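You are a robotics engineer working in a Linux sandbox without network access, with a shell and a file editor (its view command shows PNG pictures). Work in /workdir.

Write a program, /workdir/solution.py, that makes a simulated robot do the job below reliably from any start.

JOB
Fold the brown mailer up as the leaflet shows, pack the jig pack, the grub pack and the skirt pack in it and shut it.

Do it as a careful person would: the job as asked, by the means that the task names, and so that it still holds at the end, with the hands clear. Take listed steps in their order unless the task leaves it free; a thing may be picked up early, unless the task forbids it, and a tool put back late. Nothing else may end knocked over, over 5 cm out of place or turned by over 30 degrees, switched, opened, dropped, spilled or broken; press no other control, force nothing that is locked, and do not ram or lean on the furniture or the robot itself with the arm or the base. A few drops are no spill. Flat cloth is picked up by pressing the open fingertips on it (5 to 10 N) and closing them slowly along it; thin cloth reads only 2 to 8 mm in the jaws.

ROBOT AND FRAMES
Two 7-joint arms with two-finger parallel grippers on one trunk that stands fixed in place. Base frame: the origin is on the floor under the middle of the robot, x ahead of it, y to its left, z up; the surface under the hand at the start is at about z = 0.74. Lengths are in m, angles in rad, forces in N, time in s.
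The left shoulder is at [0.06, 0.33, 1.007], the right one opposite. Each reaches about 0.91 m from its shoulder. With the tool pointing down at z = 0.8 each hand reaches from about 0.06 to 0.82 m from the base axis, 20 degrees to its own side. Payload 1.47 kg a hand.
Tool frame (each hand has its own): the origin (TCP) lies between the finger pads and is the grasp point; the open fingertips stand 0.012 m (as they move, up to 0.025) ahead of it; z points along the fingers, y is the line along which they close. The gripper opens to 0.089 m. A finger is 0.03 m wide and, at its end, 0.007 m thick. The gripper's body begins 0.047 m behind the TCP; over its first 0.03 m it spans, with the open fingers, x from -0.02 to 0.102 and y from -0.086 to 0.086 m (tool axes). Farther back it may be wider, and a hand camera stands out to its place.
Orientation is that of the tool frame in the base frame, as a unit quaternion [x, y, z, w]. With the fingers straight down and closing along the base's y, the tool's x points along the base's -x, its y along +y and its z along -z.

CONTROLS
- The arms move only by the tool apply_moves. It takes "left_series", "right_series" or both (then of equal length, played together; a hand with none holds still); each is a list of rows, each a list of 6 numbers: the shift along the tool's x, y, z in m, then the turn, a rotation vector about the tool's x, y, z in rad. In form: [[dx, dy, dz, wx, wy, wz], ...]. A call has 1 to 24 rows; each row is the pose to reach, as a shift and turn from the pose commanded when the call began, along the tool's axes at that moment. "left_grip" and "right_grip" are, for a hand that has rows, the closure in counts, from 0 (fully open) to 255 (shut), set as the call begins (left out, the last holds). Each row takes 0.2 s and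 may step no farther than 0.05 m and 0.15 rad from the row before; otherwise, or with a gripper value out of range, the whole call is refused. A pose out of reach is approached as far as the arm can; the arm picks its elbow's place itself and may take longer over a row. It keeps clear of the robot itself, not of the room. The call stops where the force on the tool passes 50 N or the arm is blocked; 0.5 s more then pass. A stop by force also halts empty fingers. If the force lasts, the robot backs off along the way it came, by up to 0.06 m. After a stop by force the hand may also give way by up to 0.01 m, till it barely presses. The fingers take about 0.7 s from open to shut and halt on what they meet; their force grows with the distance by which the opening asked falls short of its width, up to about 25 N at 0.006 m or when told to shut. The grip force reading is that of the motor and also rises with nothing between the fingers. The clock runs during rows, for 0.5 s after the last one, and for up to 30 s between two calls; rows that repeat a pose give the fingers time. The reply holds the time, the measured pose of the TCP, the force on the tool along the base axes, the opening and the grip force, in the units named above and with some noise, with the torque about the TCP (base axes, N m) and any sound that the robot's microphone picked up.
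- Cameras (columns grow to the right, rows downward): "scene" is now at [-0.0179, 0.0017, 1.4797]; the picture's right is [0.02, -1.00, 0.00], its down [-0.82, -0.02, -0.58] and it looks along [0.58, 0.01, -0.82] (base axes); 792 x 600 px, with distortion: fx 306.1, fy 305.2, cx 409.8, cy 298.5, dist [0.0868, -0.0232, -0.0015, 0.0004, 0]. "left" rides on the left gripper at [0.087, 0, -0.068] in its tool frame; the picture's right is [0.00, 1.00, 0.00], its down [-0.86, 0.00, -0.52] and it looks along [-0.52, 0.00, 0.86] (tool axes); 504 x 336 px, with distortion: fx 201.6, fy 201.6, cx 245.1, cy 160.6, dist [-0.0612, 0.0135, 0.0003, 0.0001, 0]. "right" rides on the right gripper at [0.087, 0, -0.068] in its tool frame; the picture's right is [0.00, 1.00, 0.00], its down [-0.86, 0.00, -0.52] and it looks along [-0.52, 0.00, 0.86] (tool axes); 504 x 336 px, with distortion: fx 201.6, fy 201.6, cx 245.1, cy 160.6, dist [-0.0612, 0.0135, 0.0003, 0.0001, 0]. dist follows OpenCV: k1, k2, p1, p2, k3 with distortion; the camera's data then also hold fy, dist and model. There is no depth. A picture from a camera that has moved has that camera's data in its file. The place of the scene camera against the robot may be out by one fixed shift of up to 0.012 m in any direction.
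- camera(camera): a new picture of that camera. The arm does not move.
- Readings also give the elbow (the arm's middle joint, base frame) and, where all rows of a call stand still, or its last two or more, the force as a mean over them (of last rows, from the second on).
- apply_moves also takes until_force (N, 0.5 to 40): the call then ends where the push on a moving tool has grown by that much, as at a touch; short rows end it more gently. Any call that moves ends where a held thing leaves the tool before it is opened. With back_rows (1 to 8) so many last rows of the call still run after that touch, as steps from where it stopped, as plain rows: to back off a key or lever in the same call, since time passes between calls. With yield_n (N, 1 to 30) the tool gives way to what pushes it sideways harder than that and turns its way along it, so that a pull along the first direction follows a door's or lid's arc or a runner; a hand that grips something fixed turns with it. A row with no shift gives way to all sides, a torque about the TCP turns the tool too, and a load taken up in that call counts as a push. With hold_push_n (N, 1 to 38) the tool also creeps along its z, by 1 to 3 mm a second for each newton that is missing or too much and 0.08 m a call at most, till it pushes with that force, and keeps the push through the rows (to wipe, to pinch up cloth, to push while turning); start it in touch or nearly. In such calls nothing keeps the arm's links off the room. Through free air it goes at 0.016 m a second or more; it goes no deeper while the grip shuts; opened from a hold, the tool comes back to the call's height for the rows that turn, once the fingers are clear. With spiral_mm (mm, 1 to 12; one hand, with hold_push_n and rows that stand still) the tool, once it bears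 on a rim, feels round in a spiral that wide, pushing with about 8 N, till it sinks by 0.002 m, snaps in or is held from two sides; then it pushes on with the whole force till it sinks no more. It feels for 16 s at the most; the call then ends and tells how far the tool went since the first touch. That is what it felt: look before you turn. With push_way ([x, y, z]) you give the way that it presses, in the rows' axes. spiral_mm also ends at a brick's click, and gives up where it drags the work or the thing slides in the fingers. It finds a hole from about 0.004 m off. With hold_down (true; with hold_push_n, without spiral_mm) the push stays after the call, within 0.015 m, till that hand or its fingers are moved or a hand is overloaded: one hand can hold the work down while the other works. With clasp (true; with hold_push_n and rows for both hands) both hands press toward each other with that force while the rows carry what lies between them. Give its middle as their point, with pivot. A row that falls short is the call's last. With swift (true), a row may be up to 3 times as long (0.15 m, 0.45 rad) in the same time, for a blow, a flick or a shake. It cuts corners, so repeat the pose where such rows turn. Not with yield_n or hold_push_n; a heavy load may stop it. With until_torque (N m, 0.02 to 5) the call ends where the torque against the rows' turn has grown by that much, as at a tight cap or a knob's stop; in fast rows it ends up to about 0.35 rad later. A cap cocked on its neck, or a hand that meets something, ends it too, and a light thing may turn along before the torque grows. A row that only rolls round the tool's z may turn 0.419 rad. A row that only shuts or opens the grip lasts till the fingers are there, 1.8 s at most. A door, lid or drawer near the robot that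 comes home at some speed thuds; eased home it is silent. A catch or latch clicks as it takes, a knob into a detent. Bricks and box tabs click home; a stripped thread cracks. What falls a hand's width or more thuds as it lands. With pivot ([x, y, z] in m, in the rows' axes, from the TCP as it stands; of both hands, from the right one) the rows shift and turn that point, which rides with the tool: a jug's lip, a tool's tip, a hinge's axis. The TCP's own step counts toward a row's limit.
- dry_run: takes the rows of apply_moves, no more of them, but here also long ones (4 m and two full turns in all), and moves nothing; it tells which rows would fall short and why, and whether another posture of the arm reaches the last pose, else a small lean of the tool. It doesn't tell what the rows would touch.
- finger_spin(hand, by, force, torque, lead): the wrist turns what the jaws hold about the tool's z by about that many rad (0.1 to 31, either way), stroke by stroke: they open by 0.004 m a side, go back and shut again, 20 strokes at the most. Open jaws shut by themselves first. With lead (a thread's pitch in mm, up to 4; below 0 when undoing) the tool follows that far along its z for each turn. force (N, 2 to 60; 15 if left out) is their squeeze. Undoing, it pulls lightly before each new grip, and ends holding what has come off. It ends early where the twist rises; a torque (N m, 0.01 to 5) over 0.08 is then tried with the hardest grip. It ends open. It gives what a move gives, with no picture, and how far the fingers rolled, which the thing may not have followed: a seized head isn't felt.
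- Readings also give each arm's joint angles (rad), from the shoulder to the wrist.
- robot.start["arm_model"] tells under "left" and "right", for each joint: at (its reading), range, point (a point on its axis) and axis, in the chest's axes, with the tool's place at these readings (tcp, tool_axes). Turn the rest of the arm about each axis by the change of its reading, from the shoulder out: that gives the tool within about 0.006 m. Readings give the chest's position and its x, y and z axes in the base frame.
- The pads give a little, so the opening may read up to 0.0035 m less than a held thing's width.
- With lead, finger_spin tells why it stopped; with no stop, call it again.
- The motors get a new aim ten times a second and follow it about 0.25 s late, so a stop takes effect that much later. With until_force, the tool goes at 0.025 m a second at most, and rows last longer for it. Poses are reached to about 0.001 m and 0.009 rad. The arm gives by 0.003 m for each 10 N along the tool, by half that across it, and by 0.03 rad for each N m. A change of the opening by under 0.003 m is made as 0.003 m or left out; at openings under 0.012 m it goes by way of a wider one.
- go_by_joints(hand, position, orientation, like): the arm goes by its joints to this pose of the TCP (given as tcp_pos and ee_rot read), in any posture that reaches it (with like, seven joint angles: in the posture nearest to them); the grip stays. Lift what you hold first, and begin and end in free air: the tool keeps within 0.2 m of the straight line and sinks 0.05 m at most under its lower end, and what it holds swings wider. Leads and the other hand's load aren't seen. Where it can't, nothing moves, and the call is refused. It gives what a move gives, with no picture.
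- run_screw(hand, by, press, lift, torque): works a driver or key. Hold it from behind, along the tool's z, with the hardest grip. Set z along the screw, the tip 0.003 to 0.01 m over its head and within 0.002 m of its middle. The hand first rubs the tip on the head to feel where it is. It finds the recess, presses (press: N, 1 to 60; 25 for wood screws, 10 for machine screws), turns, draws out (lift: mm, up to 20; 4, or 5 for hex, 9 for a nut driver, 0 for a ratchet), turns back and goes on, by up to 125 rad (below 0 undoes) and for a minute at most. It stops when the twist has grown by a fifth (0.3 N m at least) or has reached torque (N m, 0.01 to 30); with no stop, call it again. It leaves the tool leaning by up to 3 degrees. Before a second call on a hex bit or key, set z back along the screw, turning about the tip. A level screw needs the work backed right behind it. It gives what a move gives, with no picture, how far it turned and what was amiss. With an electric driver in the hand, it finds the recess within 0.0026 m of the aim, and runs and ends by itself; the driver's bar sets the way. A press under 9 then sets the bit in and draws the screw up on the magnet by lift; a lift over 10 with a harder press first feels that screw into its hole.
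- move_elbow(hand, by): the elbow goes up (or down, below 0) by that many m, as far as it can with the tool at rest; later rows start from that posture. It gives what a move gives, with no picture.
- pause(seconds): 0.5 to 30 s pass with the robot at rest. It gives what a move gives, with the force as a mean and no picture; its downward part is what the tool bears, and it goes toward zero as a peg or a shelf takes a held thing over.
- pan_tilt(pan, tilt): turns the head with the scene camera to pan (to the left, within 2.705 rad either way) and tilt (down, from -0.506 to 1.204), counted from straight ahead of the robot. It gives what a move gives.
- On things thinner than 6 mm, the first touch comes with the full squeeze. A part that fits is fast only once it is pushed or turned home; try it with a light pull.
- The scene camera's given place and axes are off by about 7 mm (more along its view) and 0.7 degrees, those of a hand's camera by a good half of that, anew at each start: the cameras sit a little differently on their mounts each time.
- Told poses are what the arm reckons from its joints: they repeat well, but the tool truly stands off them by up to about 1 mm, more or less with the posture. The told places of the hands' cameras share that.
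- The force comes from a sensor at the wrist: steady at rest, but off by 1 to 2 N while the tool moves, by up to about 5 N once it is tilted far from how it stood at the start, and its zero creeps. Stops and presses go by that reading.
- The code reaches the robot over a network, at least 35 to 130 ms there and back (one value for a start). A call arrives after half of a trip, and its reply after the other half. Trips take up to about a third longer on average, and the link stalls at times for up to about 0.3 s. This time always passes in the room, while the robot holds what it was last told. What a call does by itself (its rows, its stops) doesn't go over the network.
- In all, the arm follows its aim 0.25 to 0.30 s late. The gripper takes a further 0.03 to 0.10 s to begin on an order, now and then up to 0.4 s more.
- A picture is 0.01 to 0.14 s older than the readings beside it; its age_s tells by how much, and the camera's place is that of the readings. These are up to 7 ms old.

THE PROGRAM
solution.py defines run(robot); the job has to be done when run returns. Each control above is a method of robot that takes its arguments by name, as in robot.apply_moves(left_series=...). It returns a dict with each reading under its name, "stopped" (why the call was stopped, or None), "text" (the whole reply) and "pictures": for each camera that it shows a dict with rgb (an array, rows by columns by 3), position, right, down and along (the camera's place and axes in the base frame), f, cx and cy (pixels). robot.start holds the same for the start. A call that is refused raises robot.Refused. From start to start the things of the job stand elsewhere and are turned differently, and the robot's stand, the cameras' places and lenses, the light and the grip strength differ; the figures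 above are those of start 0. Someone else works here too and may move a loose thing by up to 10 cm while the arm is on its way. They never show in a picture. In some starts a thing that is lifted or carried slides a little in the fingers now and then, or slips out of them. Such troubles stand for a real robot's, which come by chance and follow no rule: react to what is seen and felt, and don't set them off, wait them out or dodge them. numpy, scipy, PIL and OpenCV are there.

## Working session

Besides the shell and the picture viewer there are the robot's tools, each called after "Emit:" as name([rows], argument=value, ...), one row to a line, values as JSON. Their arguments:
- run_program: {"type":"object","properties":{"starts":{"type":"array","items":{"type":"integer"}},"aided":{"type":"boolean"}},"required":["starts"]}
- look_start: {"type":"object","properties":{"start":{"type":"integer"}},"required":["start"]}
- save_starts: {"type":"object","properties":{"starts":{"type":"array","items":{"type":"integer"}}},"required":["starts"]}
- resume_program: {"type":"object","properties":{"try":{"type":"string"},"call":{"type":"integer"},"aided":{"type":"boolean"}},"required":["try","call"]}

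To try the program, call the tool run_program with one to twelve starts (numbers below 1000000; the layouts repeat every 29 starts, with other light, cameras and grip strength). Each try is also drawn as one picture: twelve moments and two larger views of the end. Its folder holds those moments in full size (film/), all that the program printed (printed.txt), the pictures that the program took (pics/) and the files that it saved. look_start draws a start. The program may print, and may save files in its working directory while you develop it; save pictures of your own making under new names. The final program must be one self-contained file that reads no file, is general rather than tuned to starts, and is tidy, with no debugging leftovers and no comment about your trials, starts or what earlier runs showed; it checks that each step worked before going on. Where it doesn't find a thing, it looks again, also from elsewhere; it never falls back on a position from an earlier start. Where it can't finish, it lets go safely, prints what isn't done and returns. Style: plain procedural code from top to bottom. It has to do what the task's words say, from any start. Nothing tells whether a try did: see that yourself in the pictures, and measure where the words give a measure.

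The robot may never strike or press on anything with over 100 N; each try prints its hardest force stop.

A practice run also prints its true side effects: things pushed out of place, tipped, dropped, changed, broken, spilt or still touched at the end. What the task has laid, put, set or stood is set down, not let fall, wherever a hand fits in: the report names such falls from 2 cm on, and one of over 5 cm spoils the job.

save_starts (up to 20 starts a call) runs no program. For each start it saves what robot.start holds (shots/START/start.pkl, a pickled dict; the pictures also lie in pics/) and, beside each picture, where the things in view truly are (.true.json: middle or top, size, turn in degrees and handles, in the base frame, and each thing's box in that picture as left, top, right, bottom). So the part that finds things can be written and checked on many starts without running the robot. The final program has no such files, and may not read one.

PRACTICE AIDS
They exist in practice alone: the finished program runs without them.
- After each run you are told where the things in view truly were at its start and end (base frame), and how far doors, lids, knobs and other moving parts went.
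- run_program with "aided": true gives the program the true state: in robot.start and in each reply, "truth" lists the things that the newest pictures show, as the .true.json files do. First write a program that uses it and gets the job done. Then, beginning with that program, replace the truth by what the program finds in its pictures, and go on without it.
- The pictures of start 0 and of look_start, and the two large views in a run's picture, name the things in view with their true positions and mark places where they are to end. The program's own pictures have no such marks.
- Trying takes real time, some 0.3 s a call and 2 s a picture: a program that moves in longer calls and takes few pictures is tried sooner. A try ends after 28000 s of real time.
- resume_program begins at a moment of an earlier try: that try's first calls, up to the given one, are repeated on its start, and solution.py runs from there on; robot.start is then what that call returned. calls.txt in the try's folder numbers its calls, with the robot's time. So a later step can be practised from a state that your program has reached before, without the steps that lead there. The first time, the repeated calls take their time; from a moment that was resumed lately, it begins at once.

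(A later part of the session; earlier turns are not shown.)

Emit:
run_program(starts=[0,2,5,9,14,15], aided=true)

```text
start 0: the program ran to its end; ended at 539 s after 326 calls; force stops 1, the hardest at 52 N; side effects: none; picture: runs/048_start0/film.png
truly, at the start (base frame, m): brown mailer middle [0.48, 0.195, 0.741], turned -107.0 degrees; jig pack middle [0.478, -0.304, 0.76], turned -36.0 degrees; brown mailer inside top [0.484, 0.194, 0.743], turned -107.0 degrees; grub pack middle [0.521, -0.237, 0.76], turned -33.0 degrees; skirt pack middle [0.565, -0.17, 0.76], turned -30.0 degrees; order board middle [0.521, -0.237, 0.746], turned -33.0 degrees; brown mailer right inner wall middle [0.414, -0.019, 0.741], turned to 0.0 degrees (shut 90.0, open 0.0); brown mailer right wall top middle [0.426, 0.018, 0.741], turned to 0.0 degrees (shut 90.0, open 0.0); brown mailer front wall middle [0.382, 0.225, 0.741], turned to 0.0 degrees (shut 90.0, open 0.0); brown mailer right outer wall middle [0.438, 0.056, 0.741], turned to 0.0 degrees (shut 90.0, open 0.0); brown mailer right back ear middle [0.538, 0.036, 0.741], turned to 0.0 degrees (shut 90.0, open 0.0); brown mailer right front ear middle [0.343, 0.096, 0.741], turned to -0.0 degrees (shut 90.0, open 0.0); brown mailer left front ear middle [0.422, 0.354, 0.741], turned to -0.0 degrees (shut 90.0, open 0.0); brown mailer back wall middle [0.579, 0.165, 0.741], turned to -0.0 degrees (shut 90.0, open 0.0); brown mailer left outer wall middle [0.522, 0.334, 0.741], turned to 0.0 degrees (shut 90.0, open 0.0); brown mailer right lid wing middle [0.64, 0.016, 0.741], turned to 0.0 degrees (shut 90.0, open 0.0)
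truly, at the end (base frame, m): brown mailer middle [0.457, 0.272, 0.741], turned -92.0 degrees; jig pack middle [0.478, -0.304, 0.76], turned -36.0 degrees; brown mailer inside top [0.461, 0.272, 0.743], turned -92.0 degrees; grub pack middle [0.521, -0.237, 0.76], turned -33.0 degrees; skirt pack middle [0.565, -0.17, 0.76], turned -30.0 degrees; brown mailer tuck flap middle [0.56, 0.269, 0.974], turned to 1.3 degrees (shut 90.0, open 0.0); brown mailer left lid wing middle [0.549, 0.394, 0.878], turned to 0.1 degrees (shut 90.0, open 0.0); brown mailer lid middle [0.545, 0.269, 0.878], turned to -0.2 degrees (shut 90.0, open 0.0); brown mailer right lid wing middle [0.541, 0.145, 0.878], turned to 0.8 degrees (shut 90.0, open 0.0); brown mailer left back ear middle [0.503, 0.378, 0.781], turned to 85.5 degrees (shut 90.0, open 0.0); brown mailer left front ear middle [0.421, 0.378, 0.779], turned to 89.1 degrees (shut 90.0, open 0.0); brown mailer right inner wall middle [0.453, 0.146, 0.826], turned to 69.4 degrees (shut 90.0, open 0.0); brown mailer right wall top middle [0.452, 0.118, 0.802], turned to 23.9 degrees (shut 90.0, open 0.0); brown mailer back wall middle [0.529, 0.27, 0.778], turned to 80.9 degrees (shut 90.0, open 0.0); brown mailer front wall middle [0.387, 0.274, 0.778], turned to 85.0 degrees (shut 90.0, open 0.0); brown mailer left outer wall middle [0.461, 0.417, 0.742], turned to 0.3 degrees (shut 90.0, open 0.0)
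truly, parts that move: brown mailer right inner wall turns from 90 (shut) to 0 (open) degrees: 0 at the start, -0.3 to 116.4 on the way, 69.4 at the end; brown mailer right wall top turns from 90 (shut) to 0 (open) degrees: 0 at the start, -0.5 to 45.9 on the way, 23.9 at the end; brown mailer front wall turns from 90 (shut) to 0 (open) degrees: 0 at the start, 0 to 143.6 on the way, 85 at the end; brown mailer right outer wall turns from 90 (shut) to 0 (open) degrees: 0 at the start, -2.1 to 91.6 on the way, 51.7 at the end; brown mailer right back ear turns from 90 (shut) to 0 (open) degrees: 0 at the start, -17 to 156.4 on the way, 87.3 at the end; brown mailer right front ear turns from 90 (shut) to 0 (open) degrees: -0 at the start, -19.2 to 162.1 on the way, 90.3 at the end; brown mailer left front ear turns from 90 (shut) to 0 (open) degrees: -0 at the start, -19.2 to 161.2 on the way, 89.1 at the end; brown mailer back wall turns from 90 (shut) to 0 (open) degrees: -0 at the start, -0 to 143.8 on the way, 80.9 at the end
Trying again to fold the right side wall: stopped in row 3 (right hand): the force on the tool passed its limit at 52 N (the readings are from after the stop); the commanded pose is now the measured one

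start 2: the program ran to its end; ended at 560 s after 353 calls; force stops 0; side effects: none; picture: runs/048_start2/film.png
truly, at the start (base frame, m): brown mailer middle [0.571, 0.018, 0.741], turned -54.0 degrees; jig pack middle [0.603, -0.318, 0.76], turned 94.0 degrees; brown mailer inside top [0.574, 0.02, 0.743], turned -54.0 degrees; grub pack middle [0.523, -0.327, 0.76], turned 97.0 degrees; skirt pack middle [0.444, -0.337, 0.76], turned 100.0 degrees; brown mailer left outer wall middle [0.486, 0.135, 0.741], turned to 0.0 degrees (shut 90.0, open 0.0); brown mailer left wall top middle [0.462, 0.168, 0.741], turned to 0.0 degrees (shut 90.0, open 0.0); brown mailer left front ear middle [0.409, 0.067, 0.741], turned to -0.0 degrees (shut 90.0, open 0.0); brown mailer left back ear middle [0.574, 0.187, 0.741], turned to 0.0 degrees (shut 90.0, open 0.0); brown mailer left inner wall middle [0.439, 0.199, 0.741], turned to 0.0 degrees (shut 90.0, open 0.0); brown mailer front wall middle [0.488, -0.042, 0.741], turned to 0.0 degrees (shut 90.0, open 0.0); brown mailer back wall middle [0.654, 0.079, 0.741], turned to -0.0 degrees (shut 90.0, open 0.0); brown mailer left lid wing middle [0.664, 0.239, 0.741], turned to 0.0 degrees (shut 90.0, open 0.0); brown mailer lid middle [0.736, 0.138, 0.741], turned to 0.0 degrees (shut 90.0, open 0.0); brown mailer right outer wall middle [0.656, -0.099, 0.741], turned to 0.0 degrees (shut 90.0, open 0.0); brown mailer right front ear middle [0.568, -0.151, 0.741], turned to -0.0 degrees (shut 90.0, open 0.0)
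truly, at the end (base frame, m): brown mailer middle [0.419, 0.272, 0.741], turned -90.0 degrees; jig pack middle [0.603, -0.318, 0.76], turned 94.0 degrees; brown mailer inside top [0.423, 0.272, 0.743], turned -90.0 degrees; grub pack middle [0.523, -0.327, 0.76], turned 97.0 degrees; skirt pack middle [0.444, -0.337, 0.76], turned 100.0 degrees; brown mailer tuck flap middle [0.529, 0.272, 0.973], turned to 1.4 degrees (shut 90.0, open 0.0); brown mailer left lid wing middle [0.514, 0.396, 0.877], turned to 0.9 degrees (shut 90.0, open 0.0); brown mailer lid middle [0.514, 0.272, 0.876], turned to 5.2 degrees (shut 90.0, open 0.0); brown mailer right lid wing middle [0.514, 0.147, 0.877], turned to 0.9 degrees (shut 90.0, open 0.0); brown mailer left back ear middle [0.465, 0.381, 0.783], turned to 82.4 degrees (shut 90.0, open 0.0); brown mailer left front ear middle [0.379, 0.377, 0.78], turned to 89.6 degrees (shut 90.0, open 0.0); brown mailer back wall middle [0.495, 0.272, 0.777], turned to 75.6 degrees (shut 90.0, open 0.0); brown mailer right wall top middle [0.419, 0.119, 0.802], turned to 48.2 degrees (shut 90.0, open 0.0); brown mailer right inner wall middle [0.419, 0.151, 0.822], turned to 52.0 degrees (shut 90.0, open 0.0); brown mailer left outer wall middle [0.419, 0.417, 0.742], turned to 0.2 degrees (shut 90.0, open 0.0); brown mailer left wall top middle [0.419, 0.457, 0.742], turned to 0.7 degrees (shut 90.0, open 0.0)
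truly, parts that move: brown mailer left outer wall turns from 90 (shut) to 0 (open) degrees: 0 at the start, 0 to 5.9 on the way, 0.2 at the end; brown mailer left wall top turns from 90 (shut) to 0 (open) degrees: 0 at the start, -0.1 to 0.7 on the way, 0.7 at the end; brown mailer left front ear turns from 90 (shut) to 0 (open) degrees: -0 at the start, -13.3 to 163.5 on the way, 89.6 at the end; brown mailer left back ear turns from 90 (shut) to 0 (open) degrees: 0 at the start, -1.4 to 151 on the way, 82.4 at the end; brown mailer left inner wall turns from 90 (shut) to 0 (open) degrees: 0 at the start, 0 to 0.8 on the way, 0.8 at the end; brown mailer front wall turns from 90 (shut) to 0 (open) degrees: 0 at the start, 0 to 141.5 on the way, 83.7 at the end; brown mailer back wall turns from 90 (shut) to 0 (open) degrees: -0 at the start, -0 to 135.3 on the way, 75.6 at the end; brown mailer left lid wing turns from 90 (shut) to 0 (open) degrees: 0 at the start, 0 to 1.3 on the way, 0.9 at the end

start 5: the program ran to its end; ended at 497 s after 308 calls; force stops 0; side effects: order jigs is still touched; picture: runs/048_start5/film.png
truly, at the start (base frame, m): brown mailer middle [0.426, 0.17, 0.741], turned -90.0 degrees; jig pack middle [0.594, -0.285, 0.76], turned 54.0 degrees; brown mailer inside top [0.43, 0.17, 0.743], turned -90.0 degrees; grub pack middle [0.527, -0.242, 0.76], turned 57.0 degrees; skirt pack middle [0.46, -0.198, 0.76], turned 60.0 degrees; order board middle [0.527, -0.242, 0.746], turned 57.0 degrees; brown mailer right inner wall middle [0.426, -0.054, 0.741], turned to 0.0 degrees (shut 90.0, open 0.0); brown mailer right wall top middle [0.426, -0.015, 0.741], turned to 0.0 degrees (shut 90.0, open 0.0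); brown mailer back wall middle [0.529, 0.17, 0.741], turned to -0.0 degrees (shut 90.0, open 0.0); brown mailer front wall middle [0.323, 0.17, 0.741], turned to 0.0 degrees (shut 90.0, open 0.0); brown mailer right outer wall middle [0.426, 0.025, 0.741], turned to 0.0 degrees (shut 90.0, open 0.0); brown mailer left outer wall middle [0.426, 0.315, 0.741], turned to 0.0 degrees (shut 90.0, open 0.0); brown mailer right back ear middle [0.528, 0.035, 0.741], turned to 0.0 degrees (shut 90.0, open 0.0); brown mailer left back ear middle [0.528, 0.305, 0.741], turned to 0.0 degrees (shut 90.0, open 0.0); brown mailer right front ear middle [0.324, 0.035, 0.741], turned to -0.0 degrees (shut 90.0, open 0.0); brown mailer left front ear middle [0.324, 0.305, 0.741], turned to -0.0 degrees (shut 90.0, open 0.0)
truly, at the end (base frame, m): brown mailer middle [0.429, 0.148, 0.741], turned -91.0 degrees; jig pack middle [0.394, -0.133, 0.918], turned 174.0 degrees; brown mailer inside top [0.433, 0.148, 0.743], turned -91.0 degrees; grub pack middle [0.527, -0.242, 0.76], turned 57.0 degrees; skirt pack middle [0.46, -0.198, 0.76], turned 60.0 degrees; brown mailer right lid wing middle [0.492, 0.023, 0.88], turned to 1.0 degrees (shut 90.0, open 0.0); brown mailer left lid wing middle [0.496, 0.272, 0.88], turned to 0.9 degrees (shut 90.0, open 0.0); brown mailer right wall top middle [0.427, 0.043, 0.815], turned to 78.5 degrees (shut 90.0, open 0.0); brown mailer right outer wall middle [0.427, 0.04, 0.778], turned to 89.7 degrees (shut 90.0, open 0.0); brown mailer right inner wall middle [0.427, 0.047, 0.78], turned to 100.8 degrees (shut 90.0, open 0.0); brown mailer tuck flap middle [0.491, 0.147, 0.977], turned to 1.3 degrees (shut 90.0, open 0.0); order board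 middle [0.527, -0.242, 0.746], turned 57.0 degrees; brown mailer left wall top middle [0.43, 0.254, 0.815], turned to 81.9 degrees (shut 90.0, open 0.0); brown mailer lid middle [0.494, 0.147, 0.879], turned to 1.5 degrees (shut 90.0, open 0.0); brown mailer left back ear middle [0.467, 0.253, 0.777], turned to 89.6 degrees (shut 90.0, open 0.0); brown mailer left outer wall middle [0.43, 0.257, 0.778], turned to 89.7 degrees (shut 90.0, open 0.0)
truly, parts that move: brown mailer right inner wall turns from 90 (shut) to 0 (open) degrees: 0 at the start, -0.2 to 122.9 on the way, 100.8 at the end; brown mailer right wall top turns from 90 (shut) to 0 (open) degrees: 0 at the start, -0.3 to 80.2 on the way, 78.5 at the end; brown mailer back wall turns from 90 (shut) to 0 (open) degrees: -0 at the start, -0 to 143.4 on the way, 89.8 at the end; brown mailer front wall turns from 90 (shut) to 0 (open) degrees: 0 at the start, 0 to 142.8 on the way, 89.8 at the end; brown mailer right outer wall turns from 90 (shut) to 0 (open) degrees: 0 at the start, -2.3 to 90.4 on the way, 89.7 at the end; brown mailer left outer wall turns from 90 (shut) to 0 (open) degrees: 0 at the start, 0 to 90 on the way, 89.7 at the end; brown mailer right back ear turns from 90 (shut) to 0 (open) degrees: 0 at the start, -16.1 to 155.3 on the way, 89.6 at the end; brown mailer left back ear turns from 90 (shut) to 0 (open) degrees: 0 at the start, -16.1 to 153.5 on the way, 89.6 at the end
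Trying again to pack the jig pack: stopped in row 17 (right hand): the arm was blocked (forearm on something outside); the commanded pose is now the measured one
Stopped, as stopped in row 3 (right hand): the arm was blocked (forearm on something outside); the commanded pose is now the measured one. Not done: packing, shutting the lid.
The hands could not be taken clear: stopped in row 3 (right hand): the arm was blocked (forearm on something outside); the commanded pose is now the measured one

start 9: the program ran to its end; ended at 380 s after 249 calls; force stops 0; side effects: none; picture: runs/048_start9/film.png
truly, at the start (base frame, m): brown mailer middle [0.573, 0.24, 0.741], turned -78.0 degrees; jig pack middle [0.682, -0.175, 0.76], turned -175.0 degrees; brown mailer inside top [0.577, 0.241, 0.743], turned -78.0 degrees; grub pack middle [0.694, -0.254, 0.76], turned -172.0 degrees; skirt pack middle [0.705, -0.334, 0.76], turned -168.0 degrees; brown mailer front wall middle [0.472, 0.219, 0.741], turned to 0.0 degrees (shut 90.0, open 0.0); brown mailer left front ear middle [0.446, 0.352, 0.741], turned to -0.0 degrees (shut 90.0, open 0.0); brown mailer right front ear middle [0.501, 0.087, 0.741], turned to -0.0 degrees (shut 90.0, open 0.0); brown mailer left outer wall middle [0.543, 0.382, 0.741], turned to 0.0 degrees (shut 90.0, open 0.0); brown mailer right outer wall middle [0.602, 0.098, 0.741], turned to 0.0 degrees (shut 90.0, open 0.0); brown mailer left wall top middle [0.535, 0.421, 0.741], turned to 0.0 degrees (shut 90.0, open 0.0); brown mailer back wall middle [0.674, 0.261, 0.741], turned to -0.0 degrees (shut 90.0, open 0.0); brown mailer right wall top middle [0.61, 0.059, 0.741], turned to 0.0 degrees (shut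 90.0, open 0.0); brown mailer left inner wall middle [0.527, 0.46, 0.741], turned to 0.0 degrees (shut 90.0, open 0.0); brown mailer left back ear middle [0.645, 0.393, 0.741], turned to 0.0 degrees (shut 90.0, open 0.0); brown mailer right inner wall middle [0.618, 0.021, 0.741], turned to 0.0 degrees (shut 90.0, open 0.0)
truly, at the end (base frame, m): brown mailer middle [0.496, 0.267, 0.741], turned -92.0 degrees; jig pack middle [0.682, -0.175, 0.76], turned -175.0 degrees; brown mailer inside top [0.5, 0.267, 0.743], turned -92.0 degrees; grub pack middle [0.694, -0.254, 0.76], turned -172.0 degrees; skirt pack middle [0.705, -0.334, 0.76], turned -168.0 degrees; brown mailer tuck flap middle [0.647, 0.261, 0.961], turned to 0.9 degrees (shut 90.0, open 0.0); brown mailer left lid wing middle [0.617, 0.387, 0.871], turned to 1.1 degrees (shut 90.0, open 0.0); brown mailer lid middle [0.612, 0.263, 0.87], turned to 0.1 degrees (shut 90.0, open 0.0); brown mailer left front ear middle [0.46, 0.373, 0.78], turned to 92.2 degrees (shut 90.0, open 0.0); brown mailer left back ear middle [0.551, 0.373, 0.785], turned to 84.0 degrees (shut 90.0, open 0.0); brown mailer right inner wall middle [0.49, 0.125, 0.836], turned to 48.0 degrees (shut 90.0, open 0.0); brown mailer right lid wing middle [0.607, 0.138, 0.871], turned to 1.1 degrees (shut 90.0, open 0.0); brown mailer right wall top middle [0.489, 0.111, 0.8], turned to 18.1 degrees (shut 90.0, open 0.0); brown mailer front wall middle [0.425, 0.27, 0.778], turned to 84.1 degrees (shut 90.0, open 0.0); brown mailer left outer wall middle [0.501, 0.412, 0.742], turned to 0.0 degrees (shut 90.0, open 0.0); brown mailer left wall top middle [0.503, 0.452, 0.742], turned to 0.6 degrees (shut 90.0, open 0.0)
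truly, parts that move: brown mailer front wall turns from 90 (shut) to 0 (open) degrees: 0 at the start, 0 to 142.2 on the way, 84.1 at the end; brown mailer left front ear turns from 90 (shut) to 0 (open) degrees: -0 at the start, -15.5 to 166.6 on the way, 92.2 at the end; brown mailer right front ear turns from 90 (shut) to 0 (open) degrees: -0 at the start, -15.5 to 162.4 on the way, 90 at the end; brown mailer left outer wall turns from 90 (shut) to 0 (open) degrees: 0 at the start, -0.1 to 5.8 on the way, 0 at the end; brown mailer right outer wall turns from 90 (shut) to 0 (open) degrees: 0 at the start, -2.2 to 90.4 on the way, 49.7 at the end; brown mailer left wall top turns from 90 (shut) to 0 (open) degrees: 0 at the start, 0 to 0.6 on the way, 0.6 at the end; brown mailer back wall turns from 90 (shut) to 0 (open) degrees: -0 at the start, -0 to 135.5 on the way, 68.6 at the end; brown mailer right wall top turns from 90 (shut) to 0 (open) degrees: 0 at the start, -0.6 to 27 on the way, 18.1 at the end
Trying again to fold the right side wall: right hand out of reach, approached as far as the arm can: row 2 (row 2: the arm is stretched; short by 0.003 m and 0.035 rad)
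Stopped, as right hand out of reach, approached as far as the arm can: row 2 (row 2: the arm is stretched; short by 0.019 m and 0.0 rad). Not done: folding the mailer up, packing, shutting the lid.

start 14: the program ran to its end; ended at 482 s after 296 calls; force stops 1, the hardest at 56 N; side effects: none; picture: runs/048_start14/film.png
truly, at the start (base frame, m): brown mailer middle [0.602, 0.224, 0.741], turned -144.0 degrees; jig pack middle [0.506, -0.274, 0.76], turned -84.0 degrees; brown mailer inside top [0.604, 0.221, 0.743], turned -144.0 degrees; grub pack middle [0.585, -0.261, 0.76], turned -81.0 degrees; skirt pack middle [0.664, -0.248, 0.76], turned -77.0 degrees; brown mailer right wall top middle [0.451, 0.117, 0.741], turned to 0.0 degrees (shut 90.0, open 0.0); brown mailer right inner wall middle [0.42, 0.094, 0.741], turned to 0.0 degrees (shut 90.0, open 0.0); brown mailer right outer wall middle [0.484, 0.14, 0.741], turned to 0.0 degrees (shut 90.0, open 0.0); order board middle [0.585, -0.261, 0.746], turned -81.0 degrees; brown mailer right front ear middle [0.433, 0.228, 0.741], turned to -0.0 degrees (shut 90.0, open 0.0); brown mailer right back ear middle [0.551, 0.063, 0.741], turned to 0.0 degrees (shut 90.0, open 0.0); brown mailer front wall middle [0.542, 0.308, 0.741], turned to 0.0 degrees (shut 90.0, open 0.0); brown mailer back wall middle [0.662, 0.14, 0.741], turned to -0.0 degrees (shut 90.0, open 0.0); brown mailer right lid wing middle [0.62, -0.015, 0.741], turned to 0.0 degrees (shut 90.0, open 0.0); brown mailer lid middle [0.721, 0.058, 0.741], turned to 0.0 degrees (shut 90.0, open 0.0); brown mailer left outer wall middle [0.72, 0.308, 0.741], turned to 0.0 degrees (shut 90.0, open 0.0)
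truly, at the end (base frame, m): brown mailer middle [0.457, 0.271, 0.741], turned -91.0 degrees; jig pack middle [0.506, -0.274, 0.76], turned -84.0 degrees; brown mailer inside top [0.461, 0.271, 0.743], turned -91.0 degrees; grub pack middle [0.585, -0.261, 0.76], turned -81.0 degrees; skirt pack middle [0.664, -0.248, 0.76], turned -77.0 degrees; brown mailer tuck flap middle [0.559, 0.268, 0.975], turned to 1.3 degrees (shut 90.0, open 0.0); brown mailer left lid wing middle [0.548, 0.393, 0.878], turned to 0.1 degrees (shut 90.0, open 0.0); brown mailer lid middle [0.545, 0.269, 0.878], turned to 0.2 degrees (shut 90.0, open 0.0); brown mailer right lid wing middle [0.541, 0.144, 0.879], turned to 0.9 degrees (shut 90.0, open 0.0); brown mailer left back ear middle [0.502, 0.377, 0.781], turned to 86.0 degrees (shut 90.0, open 0.0); brown mailer left front ear middle [0.42, 0.377, 0.779], turned to 88.7 degrees (shut 90.0, open 0.0); brown mailer right inner wall middle [0.454, 0.14, 0.831], turned to 57.8 degrees (shut 90.0, open 0.0); brown mailer right wall top middle [0.453, 0.116, 0.802], turned to 24.1 degrees (shut 90.0, open 0.0); brown mailer back wall middle [0.529, 0.269, 0.778], turned to 81.0 degrees (shut 90.0, open 0.0); brown mailer front wall middle [0.387, 0.273, 0.778], turned to 84.9 degrees (shut 90.0, open 0.0); brown mailer left outer wall middle [0.461, 0.416, 0.742], turned to 0.3 degrees (shut 90.0, open 0.0)
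truly, parts that move: brown mailer right wall top turns from 90 (shut) to 0 (open) degrees: 0 at the start, -0.3 to 38.7 on the way, 24.1 at the end; brown mailer right inner wall turns from 90 (shut) to 0 (open) degrees: 0 at the start, -0.2 to 103.5 on the way, 57.8 at the end; brown mailer right outer wall turns from 90 (shut) to 0 (open) degrees: 0 at the start, -2.3 to 91.2 on the way, 51.5 at the end; brown mailer right front ear turns from 90 (shut) to 0 (open) degrees: -0 at the start, -18.8 to 161.4 on the way, 89.5 at the end; brown mailer right back ear turns from 90 (shut) to 0 (open) degrees: 0 at the start, -14.8 to 156 on the way, 86.5 at the end; brown mailer front wall turns from 90 (shut) to 0 (open) degrees: 0 at the start, 0 to 143.5 on the way, 84.9 at the end; brown mailer back wall turns from 90 (shut) to 0 (open) degrees: -0 at the start, -0 to 143.1 on the way, 81 at the end; brown mailer right lid wing turns from 90 (shut) to 0 (open) degrees: 0 at the start, 0 to 1.3 on the way, 0.9 at the end
Trying again to fold the right side wall: stopped in row 4 (right hand): the force on the tool passed its limit at 56 N (the readings are from after the stop); the commanded pose is now the measured one

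start 15: the program ran to its end; ended at 492 s after 307 calls; force stops 1, the hardest at 51 N; side effects: none; picture: runs/048_start15/film.png
truly, at the start (base frame, m): brown mailer middle [0.461, 0.234, 0.741], turned -61.0 degrees; jig pack middle [0.556, -0.248, 0.76], turned 79.0 degrees; brown mailer inside top [0.464, 0.236, 0.743], turned -61.0 degrees; grub pack middle [0.477, -0.237, 0.76], turned 82.0 degrees; skirt pack middle [0.398, -0.226, 0.76], turned 85.0 degrees; brown mailer back wall middle [0.551, 0.284, 0.741], turned to -0.0 degrees (shut 90.0, open 0.0); brown mailer front wall middle [0.371, 0.184, 0.741], turned to 0.0 degrees (shut 90.0, open 0.0); brown mailer left outer wall middle [0.39, 0.361, 0.741], turned to 0.0 degrees (shut 90.0, open 0.0); order board middle [0.477, -0.237, 0.746], turned 82.0 degrees; brown mailer right outer wall middle [0.532, 0.107, 0.741], turned to 0.0 degrees (shut 90.0, open 0.0); brown mailer left back ear middle [0.484, 0.401, 0.741], turned to 0.0 degrees (shut 90.0, open 0.0); brown mailer right back ear middle [0.616, 0.165, 0.741], turned to 0.0 degrees (shut 90.0, open 0.0); brown mailer left front ear middle [0.306, 0.303, 0.741], turned to -0.0 degrees (shut 90.0, open 0.0); brown mailer left wall top middle [0.371, 0.396, 0.741], turned to 0.0 degrees (shut 90.0, open 0.0); brown mailer right front ear middle [0.438, 0.067, 0.741], turned to -0.0 degrees (shut 90.0, open 0.0); brown mailer lid middle [0.64, 0.333, 0.741], turned to 0.0 degrees (shut 90.0, open 0.0)
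truly, at the end (base frame, m): brown mailer middle [0.426, 0.267, 0.741], turned -93.0 degrees; jig pack middle [0.556, -0.248, 0.76], turned 79.0 degrees; brown mailer inside top [0.43, 0.266, 0.743], turned -93.0 degrees; grub pack middle [0.477, -0.237, 0.76], turned 82.0 degrees; skirt pack middle [0.398, -0.226, 0.76], turned 85.0 degrees; brown mailer tuck flap middle [0.526, 0.262, 0.975], turned to 1.1 degrees (shut 90.0, open 0.0); brown mailer left lid wing middle [0.518, 0.387, 0.879], turned to 0.8 degrees (shut 90.0, open 0.0); brown mailer lid middle [0.513, 0.263, 0.878], turned to 0.4 degrees (shut 90.0, open 0.0); brown mailer right lid wing middle [0.507, 0.138, 0.879], turned to 0.9 degrees (shut 90.0, open 0.0); brown mailer left back ear middle [0.473, 0.372, 0.781], turned to 84.8 degrees (shut 90.0, open 0.0); brown mailer left front ear middle [0.391, 0.373, 0.779], turned to 91.2 degrees (shut 90.0, open 0.0); brown mailer right inner wall middle [0.42, 0.137, 0.83], turned to 63.0 degrees (shut 90.0, open 0.0); brown mailer back wall middle [0.498, 0.263, 0.778], turned to 81.2 degrees (shut 90.0, open 0.0); brown mailer right wall top middle [0.419, 0.112, 0.802], turned to 22.3 degrees (shut 90.0, open 0.0); brown mailer left outer wall middle [0.432, 0.411, 0.742], turned to 0.3 degrees (shut 90.0, open 0.0); brown mailer left wall top middle [0.434, 0.451, 0.742], turned to 0.8 degrees (shut 90.0, open 0.0)
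truly, parts that move: brown mailer back wall turns from 90 (shut) to 0 (open) degrees: -0 at the start, -0 to 142.9 on the way, 81.2 at the end; brown mailer front wall turns from 90 (shut) to 0 (open) degrees: 0 at the start, 0 to 143 on the way, 84.6 at the end; brown mailer left outer wall turns from 90 (shut) to 0 (open) degrees: 0 at the start, 0 to 5.6 on the way, 0.3 at the end; brown mailer right outer wall turns from 90 (shut) to 0 (open) degrees: 0 at the start, -2.3 to 90.9 on the way, 51.3 at the end; brown mailer left back ear turns from 90 (shut) to 0 (open) degrees: 0 at the start, -14.5 to 154.6 on the way, 84.8 at the end; brown mailer right back ear turns from 90 (shut) to 0 (open) degrees: 0 at the start, -14.5 to 153.8 on the way, 85.2 at the end; brown mailer left front ear turns from 90 (shut) to 0 (open) degrees: -0 at the start, -17.5 to 163.5 on the way, 91.2 at the end; brown mailer left wall top turns from 90 (shut) to 0 (open) degrees: 0 at the start, 0 to 0.9 on the way, 0.8 at the end
Trying again to fold the right side wall: stopped in row 5 (right hand): the force on the tool passed its limit at 51 N (the readings are from after the stop); the commanded pose is now the measured one
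```

```bash
cd /workdir; for n in 0 2 9; do echo "== $n"; awk '/DONE fold the right ears/{f=1} f' runs/048_start$n/log.txt | grep -v "fit \|unmoved" | cut -c1-190 | head -44; done; tail -qn1 runs/048_start*/log.txt
```

```text
== 0
373.7 #236 DONE fold the right ears in 
384.4 #243 gripped [-0.44  0.07  0.49] 0.0028 bro(0.46,0.249,0.742,0,0) FW=82
389.2 #246 carried [-0.3 -0.9  3.6] 0.0028 FW=90
390.4 #250 seen [1.4, 0.5, -0.1]  
394.8 #252 rolled [ 0.2 -0.9 -0.3] bro(0.459,0.251,0.764,0,10) LOW=5 FW=83
397.1 #253 under [-0.51 -0.7   0.31] bro(0.459,0.25,0.765,0,10) ROW=-2
399.4 #254 level [-0.4 -1.  -0.2] [0.2 0.  2.5] bro(0.46,0.249,0.742,0,0) RIW=4 RWT=5 ROW=9 LOW=1 FW=90
402.6 #255 wall up [-0.  -1.   0.4] bro(0.46,0.25,0.742,0,0) RIW=6 RWT=6 ROW=86 elbowR[ 0.08 -0.15  1.25]
404.5 #256 wall free [-0.5 -0.3  0.1] bro(0.46,0.249,0.742,0,0) RIW=1 RWT=1 ROW=39 elbowR[ 0.11 -0.28  1.3 ]
408.9 #258 wall up [-0.1 -1.5  0.2] err [-0.2 -0.4 -0.2] 0.2 0.0704 bro(0.46,0.25,0.742,0,0) RIW=3 RWT=4 ROW=84
412.2 #259 over [-2.  -0.3  8.1] err [-1.6  4.1  5.9] 1.0 0.0732 bro(0.461,0.251,0.741,1,0) RIW=74 RWT=34 ROW=90 RBE=92 elbowR[ 0.17 -0.14  1.21]
414.4 #260 down 30 [-2.3 -3.  10.5] err [-0.2  1.4  6.1] 0.2 0.0548 bro(0.461,0.25,0.741,1,0) RIW=93 RWT=25 RBE=90
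415.7 #261 down 45 [-1.2 -0.1 14.6] err [0.1 2.7 9.2] 0.4 0.0532 RIW=99 RWT=22 RBE=89 BW=74
417.1 #262 down 60 [ 1.4  7.  19.7] err [ 0.8  5.7 15. ] 1.1 0.0536 RIW=102
419.5 #263 down 68 [ 3.2  2.2 13.2] err [ 2.  -0.4  5.4] 0.6 0.0532 bro(0.457,0.247,0.741,-1,0) RIW=99 elbowR[ 0.2  -0.08  1.08]
421.4 #264 squeeze [ 3.  10.8  8.2] err [-0.7  4.9  6.8] 0.5 0.052 bro(0.457,0.244,0.742,-1,0) RWT=24 BW=75
423.3 #265 rise [2.  9.7 4.7] err [-1.3  4.1  3.4] 0.7 0.0508 bro(0.456,0.243,0.742,-1,0) FW=90
425.1 #266 rise [0.2 7.  2.3] err [-1.9  3.2  1.6] 0.7 0.0488 bro(0.456,0.243,0.743,-1,1)
427.4 #267 rise [ 0.2  4.5 11.6] err [-0.6  3.4  8.6] 0.7 0.0484 bro(0.456,0.244,0.741,-1,0) RIW=101 RWT=25
429.7 #268 rise [1.2 8.  2.8] err [-1.3  3.   1.7] 0.7 0.048 bro(0.456,0.244,0.742,-1,1) BW=76
431.9 #269 rise [-0.7  3.5 13.4] err [-0.5  3.1  8.9] 0.6 0.0476 bro(0.456,0.244,0.741,-1,0) RWT=26
434.2 #270 rise [1.4 6.5 2.3] err [-0.7  3.   1.3] 0.6 0.0476 bro(0.456,0.244,0.742,-1,0)
442.2 #272 eased [1.7 2.2 1.3] err [-0.7  4.2  6.6] 1.4 0.0468 bro(0.457,0.245,0.742,-1,0) RIW=103 BW=77
453.1 #277 steadied [-1.2 -0.4  2. ] err [-1.4  3.7  7.1] 1.1 0.0452 bro(0.439,0.25,0.743,8,1) RIW=106 FW=85 lid=11 TF=3
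459.3 #278 closed [-1.1 -0.7  2.3] err [-1.2  3.5  7.2] 1.1 0.0448 bro(0.437,0.25,0.743,9,1) RIW=109 BW=78 lid=9
461.0 #279 press [-4.6  0.6 23.9] err [-1.   4.  16.3] 0.4 0.0452 bro(0.436,0.25,0.744,9,1) RIW=107 RWT=33
462.4 #280 press [-4.4  0.3 26.9] err [-0.7  4.4 18.6] 0.4 0.046 bro(0.436,0.25,0.744,10,1) RIW=105 RWT=38 lid=8
463.9 #281 press [-2.2  3.4 26.7] err [-0.4  5.3 18.9] 0.7 0.0476 RWT=42 BW=79
465.4 #282 press [-1.9  4.2 26.3] err [ 0.   5.5 18.8] 0.7 0.0492 bro(0.436,0.249,0.744,10,1) RWT=44 lid=7
466.8 #283 press [-2.7  2.8 31. ] err [ 0.1  5.  21.9] 0.5 0.0492 bro(0.436,0.249,0.744,10,2) RIW=106 RWT=46 BW=80
469.1 #284 unloaded [-0.9 -0.2  0.6] err [-0.3 -0.4 -0.1] 0.3 0.0488 bro(0.435,0.244,0.744,10,1) RIW=110 RWT=44 lid=5
475.1 #285 opened [-0.63 -0.31  0.67] err [-0.4 -0.4  0.2] 0.3 0.0476 bro(0.434,0.244,0.744,11,1) RIW=116 RWT=40 BW=81 lid=4
   NOTE #286 stopped : stopped in row 3 (right hand): the held thing left the tool; the commanded pose is now the measured one
   NOTE #286 stopped in row 3 (right hand) : the held thing left the tool; the commanded pose is now the measured one
477.8 #287 side bro(0.363,0.267,0.741,8,0) RIW=69 RWT=24 ROW=50 RBE=87 BW=74 lid=-0 TF=1
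488.0 #294 seen [2.0, 0.9, -0.1] RWT 40/24 RIW 98/69 
488.0 #294 NOT DONE fold the right side wall 
498.7 #301 gripped [-0.27 -0.28  0.63] 0.0028 bro(0.365,0.267,0.742,8,0) LIW=1
503.5 #304 carried [-0.7 -0.3  5.8] 0.0032 bro(0.461,0.25,0.741,0,0) FW=90 elbowL[0.11 0.4  1.29]
504.6 #308 seen [1.1, -0.9, 0.6] RIW 98/69 
511.4 #310 wall up [-0.5 -1.1  0.4] err [-0.8 -0.1  0.3] 0.1 0.07 bro(0.46,0.25,0.742,0,0)
514.7 #311 over [-2.5  3.2 11.2] err [-2.2  7.8  9.1] 1.9 0.0728 bro(0.46,0.25,0.741,1,0) RIW=83 RWT=21 ROW=83 RBE=104 BW=75 elbowR[ 0.17 -0.15  1.21]
516.9 #312 down 30 [-5.7 -0.9 17.7] err [-2.9  5.9 12.6] 2.3 0.056 bro(0.46,0.249,0.741,1,0) RIW=89 RWT=14 ROW=91 RBE=119 RFE=112 BW=79
518.2 #313 down 45 [-10.  -4.  28.] err [-4.3  8.5 20.3] 3.4 0.054 bro(0.461,0.25,0.741,0,0) RIW=88 RWT=16 RBE=120 RFE=129
== 2
358.4 #250 DONE fold the right ears in 
368.3 #257 gripped [-0.45  0.19  0.39] 0.0029 bro(0.458,0.251,0.742,0,0) FW=81
373.2 #260 carried [ 0.  -0.4  5.3] 0.0029 bro(0.46,0.251,0.742,0,0) FW=90
374.2 #264 seen [-0.6, 0.3, 0.1]  
378.5 #266 rolled [ 0.7 -0.5  0.2] bro(0.458,0.252,0.764,0,10) FW=83 LOW=6
380.6 #267 under [ 0.4  0.3 -1.1] bro(0.459,0.252,0.764,0,10) ROW=-2
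382.8 #268 level [ 0.6  0.  -2.1] [-0.4 -0.8  4.9] bro(0.459,0.25,0.742,0,0) FW=90 LOW=1 ROW=10 RWT=5 RIW=4
386.0 #269 wall up [-0.5  1.2 -0.8] bro(0.46,0.251,0.742,0,0) ROW=85 RWT=7 RBE=88 RIW=6
388.4 #270 wall free [ 0.   0.8 -1.1] bro(0.459,0.251,0.742,0,0) ROW=39 RWT=1 RBE=84 RIW=1
393.0 #272 wall up [ 0.1  1.1 -1.9] err [0.5 0.3 0.3] 0.3 0.0695 bro(0.46,0.251,0.742,0,0) ROW=84 RWT=4 RBE=87 RIW=4
396.7 #273 over [-1.7  3.4  9.5] err [-0.2  6.   8.1] 1.3 0.0735 bro(0.461,0.253,0.741,1,0) ROW=88 RWT=21 RBE=89 RIW=79
398.2 #274 down 30 [-1.3  1.6 12.8] err [1.  3.3 8.7] 0.7 0.0583 bro(0.461,0.252,0.741,1,0) RWT=13 RIW=90
399.9 #275 down 45 [-0.6  1.5 15. ] err [ 2.3 -0.5  7.8] 0.7 0.0492 bro(0.46,0.251,0.741,1,0) RWT=14 RIW=86 elbowR[ 0.19 -0.08  1.12]
401.9 #276 down 60 [ 1.3 -2.3 11.2] err [ 3.9 -0.9  6.1] 0.3 0.0435 RFE=90 ROW=90 RWT=22 RBE=93 RIW=76
403.5 #277 down 68 [-1.  -8.4 23.1] err [ 5.  -1.1 15.4] 0.5 0.042 bro(0.46,0.252,0.741,1,0) RFE=96 RWT=14 RBE=92 RIW=89
405.2 #278 squeeze [ 4.   8.7 20.7] err [ 4.5  6.6 15.9] 1.3 0.0424 bro(0.46,0.251,0.741,0,0) RFE=90 ROW=89 RBE=89 RIW=91
407.0 #279 rise [ 3.8  8.5 15.6] err [ 3.6  5.4 11.9] 1.1 0.042 bro(0.459,0.25,0.741,0,0)
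408.8 #280 rise [ 3.   7.9 10.2] err [2.7 4.9 8.2] 0.9 0.0416 bro(0.459,0.249,0.741,0,0)
410.9 #281 rise [-0.4  4.6 22. ] err [ 2.7  4.9 15.9] 1.0 0.042 RWT=15
413.1 #282 rise [ 2.4  7.9 10.4] err [2.4 4.6 8. ] 0.7 0.0416 BW=69 RIW=90
415.3 #283 rise [-0.9  3.4 20.8] err [ 2.4  4.6 15.8] 0.8 0.042 RWT=17
417.4 #284 rise [ 2.4  7.7 10.6] err [2.3 4.5 7.9] 0.5 0.042 RIW=88
425.2 #286 eased [1.  1.9 1.6] err [ 2.1  3.8 13.9] 0.8 0.0391 bro(0.458,0.25,0.742,0,0) RWT=18
436.8 #291 steadied [-0.7  0.3  3.8] err [ 2.2  4.4 15.6] 0.7 0.0344 bro(0.457,0.253,0.741,0,0) FW=84 BW=90 RWT=20 RIW=88 lid=2
442.9 #292 closed [-0.8  0.2  4. ] err [ 2.2  4.4 15.6] 0.7 0.034 
444.5 #293 press [-1.9  1.  29.3] err [ 2.7  3.6 19.6] 0.8 0.0384 bro(0.457,0.253,0.742,0,0) ROW=87 RWT=66 RIW=68
445.9 #294 press [-1.   2.8 29.2] err [ 2.7  4.2 21. ] 0.9 0.0388 bro(0.457,0.253,0.743,1,1) ROW=88 RWT=83 RIW=56
447.3 #295 press [-2.   1.5 33.6] err [ 2.6  4.8 23.8] 0.9 0.0388 bro(0.457,0.253,0.744,1,1) FW=85 RWT=93 RIW=52
449.0 #296 unloaded [ 1.3  3.1 13.4] err [2.1 2.  9. ] 0.6 0.0384 bro(0.456,0.253,0.748,1,3)
456.3 #297 opened [-1.2  1.4  1.4] err [ 0.8  2.  10.8] 1.2 0.0384 bro(0.454,0.25,0.741,2,0) RWT=84
457.6 #298 side bro(0.413,0.246,0.828,2,3) ROW=86 BW=85 RWT=75 RIW=54 lid=1
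469.1 #305 seen [-1.4, 0.4, -0.6] RWT 62/51 RIW 94/52 
469.1 #305 NOT DONE fold the right side wall 
479.2 #312 gripped [-0.26  0.02  0.41] 0.0029 bro(0.414,0.258,0.742,-1,0) FW=87 ROW=50 BW=73 elbowL[0.07 0.36 1.3 ]
483.8 #315 carried [ 0.3 -0.7  3.7] 0.0029 bro(0.46,0.249,0.742,0,0) FW=90 BW=71 RBE=84
484.9 #319 seen [-0.8, 1.4, -0.2] RIW 94/52 
492.6 #321 wall up [ 0.1  1.7 -1.8] err [ 0.5 -0.1  0.5] 0.2 0.0705 bro(0.46,0.25,0.742,0,0) BW=69
495.9 #322 over [-2.3  5.6 11.2] err [-2.3  7.7 10. ] 1.8 0.0732 bro(0.46,0.251,0.741,0,0) RFE=89 ROW=87 RWT=24 RBE=104 RIW=74 elbowR[ 0.16 -0.14  1.21]
497.5 #323 down 30 [-7.2 -1.8 21.2] err [-2.7  5.7 15.5] 2.5 0.0557 bro(0.462,0.25,0.741,1,0) RFE=116 ROW=91 BW=71 RWT=19 RBE=112 RIW=79
498.6 #324 down 45 [-11.8  -3.4  31.8] err [-3.5  8.6 23.4] 3.9 0.0536 bro(0.462,0.251,0.741,1,0) RFE=144 RWT=15 RIW=83
500.0 #325 down 60 [-9.6  6.7 39. ] err [-2.6 14.6 29.9] 3.4 0.0619 RFE=124 RWT=12 RBE=111 RIW=86
501.6 #326 down 68 [ 2.6  9.  19.7] err [1.7 1.2 8.5] 0.9 0.064 bro(0.457,0.245,0.741,-1,0) RFE=90 ROW=88 RWT=18 RBE=105 RIW=80 elbowR[ 0.2  -0.08  1.08]
503.4 #327 squeeze [ 1.2  9.3 14.5] err [ 1.3  6.4 11.5] 1.8 0.0623 ROW=85 RWT=17 RBE=98 RIW=83
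505.1 #328 rise [2.3 8.5 9.3] err [1.  5.1 7.7] 1.8 0.0619 RBE=96 RIW=85
== 9
313.7 #210 DONE fold the right ears in 
323.8 #217 gripped [ 0.13 -0.03  0.44] 0.0027 bro(0.499,0.25,0.741,0,0) FW=82
329.6 #221 carried [-0.6  0.8  2.8] 0.0027 bro(0.5,0.25,0.742,0,0) FW=90
330.6 #225 seen [0.4, -0.8, -0.6] LFE 88/92 
334.8 #227 rolled [-0.4  0.2 -0.1] bro(0.499,0.251,0.765,0,10) LOW=6 FW=84
337.0 #228 under [-0.59 -0.03  0.59] ROW=-2
339.2 #229 level [-0.51 -0.28 -0.21] [-1.5  0.1  5. ] bro(0.5,0.25,0.742,0,0) LOW=1 FW=90 RIW=4 RWT=5 ROW=9
342.4 #230 wall up [-0.62 -0.62  0.14] bro(0.501,0.251,0.742,0,0) RIW=6 RWT=7 ROW=85 RBE=87
344.1 #231 wall free [-0.3 -0.4  0.7] bro(0.5,0.25,0.742,0,0) RIW=1 RWT=1 ROW=39
348.6 #233 wall up [-0.4 -1.   0.5] err [-0.3 -0.4  0.1] 0.3 0.0694 RIW=3 RWT=4 ROW=84
352.3 #234 over [-1.7  1.4 11. ] err [-0.7  5.5  8.2] 1.3 0.0733 bro(0.501,0.252,0.741,0,0) RIW=80 RWT=22 ROW=88 RBE=89
353.9 #235 down 30 [-2.  -0.1 14.3] err [0.7 3.3 9.4] 0.7 0.0581 bro(0.501,0.251,0.741,1,0) RIW=89 RWT=15
355.7 #236 down 45 [ 0.7  0.9 15.4] err [ 1.9 -1.1  7.4] 0.2 0.0495 bro(0.501,0.25,0.741,0,0) RIW=84 RWT=18 elbowR[ 0.22 -0.09  1.08]
   NOTE #237 right hand out of reach, approached as far as the arm can : row 2 (row 2: the arm is stretched; short by 0.003 m and 0.035 rad)
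356.8 #237 TROUBLE right hand out of reach, approached as far as the arm can: row 2 (row 2: the arm is stretched; short by 0.003 m and 0.035 rad) bro(0.5,0.251,0.741,0,0) RIW=75 RWT=24
   NOTE #242 right hand out of reach, approached as far as the arm can : row 2 (row 2: the arm is stretched; short by 0.019 m and 0.0 rad)
real 867 s
real 1221 s
real 1101 s
real 1077 s
real 1302 s
real 1088 s
real 867 s
```

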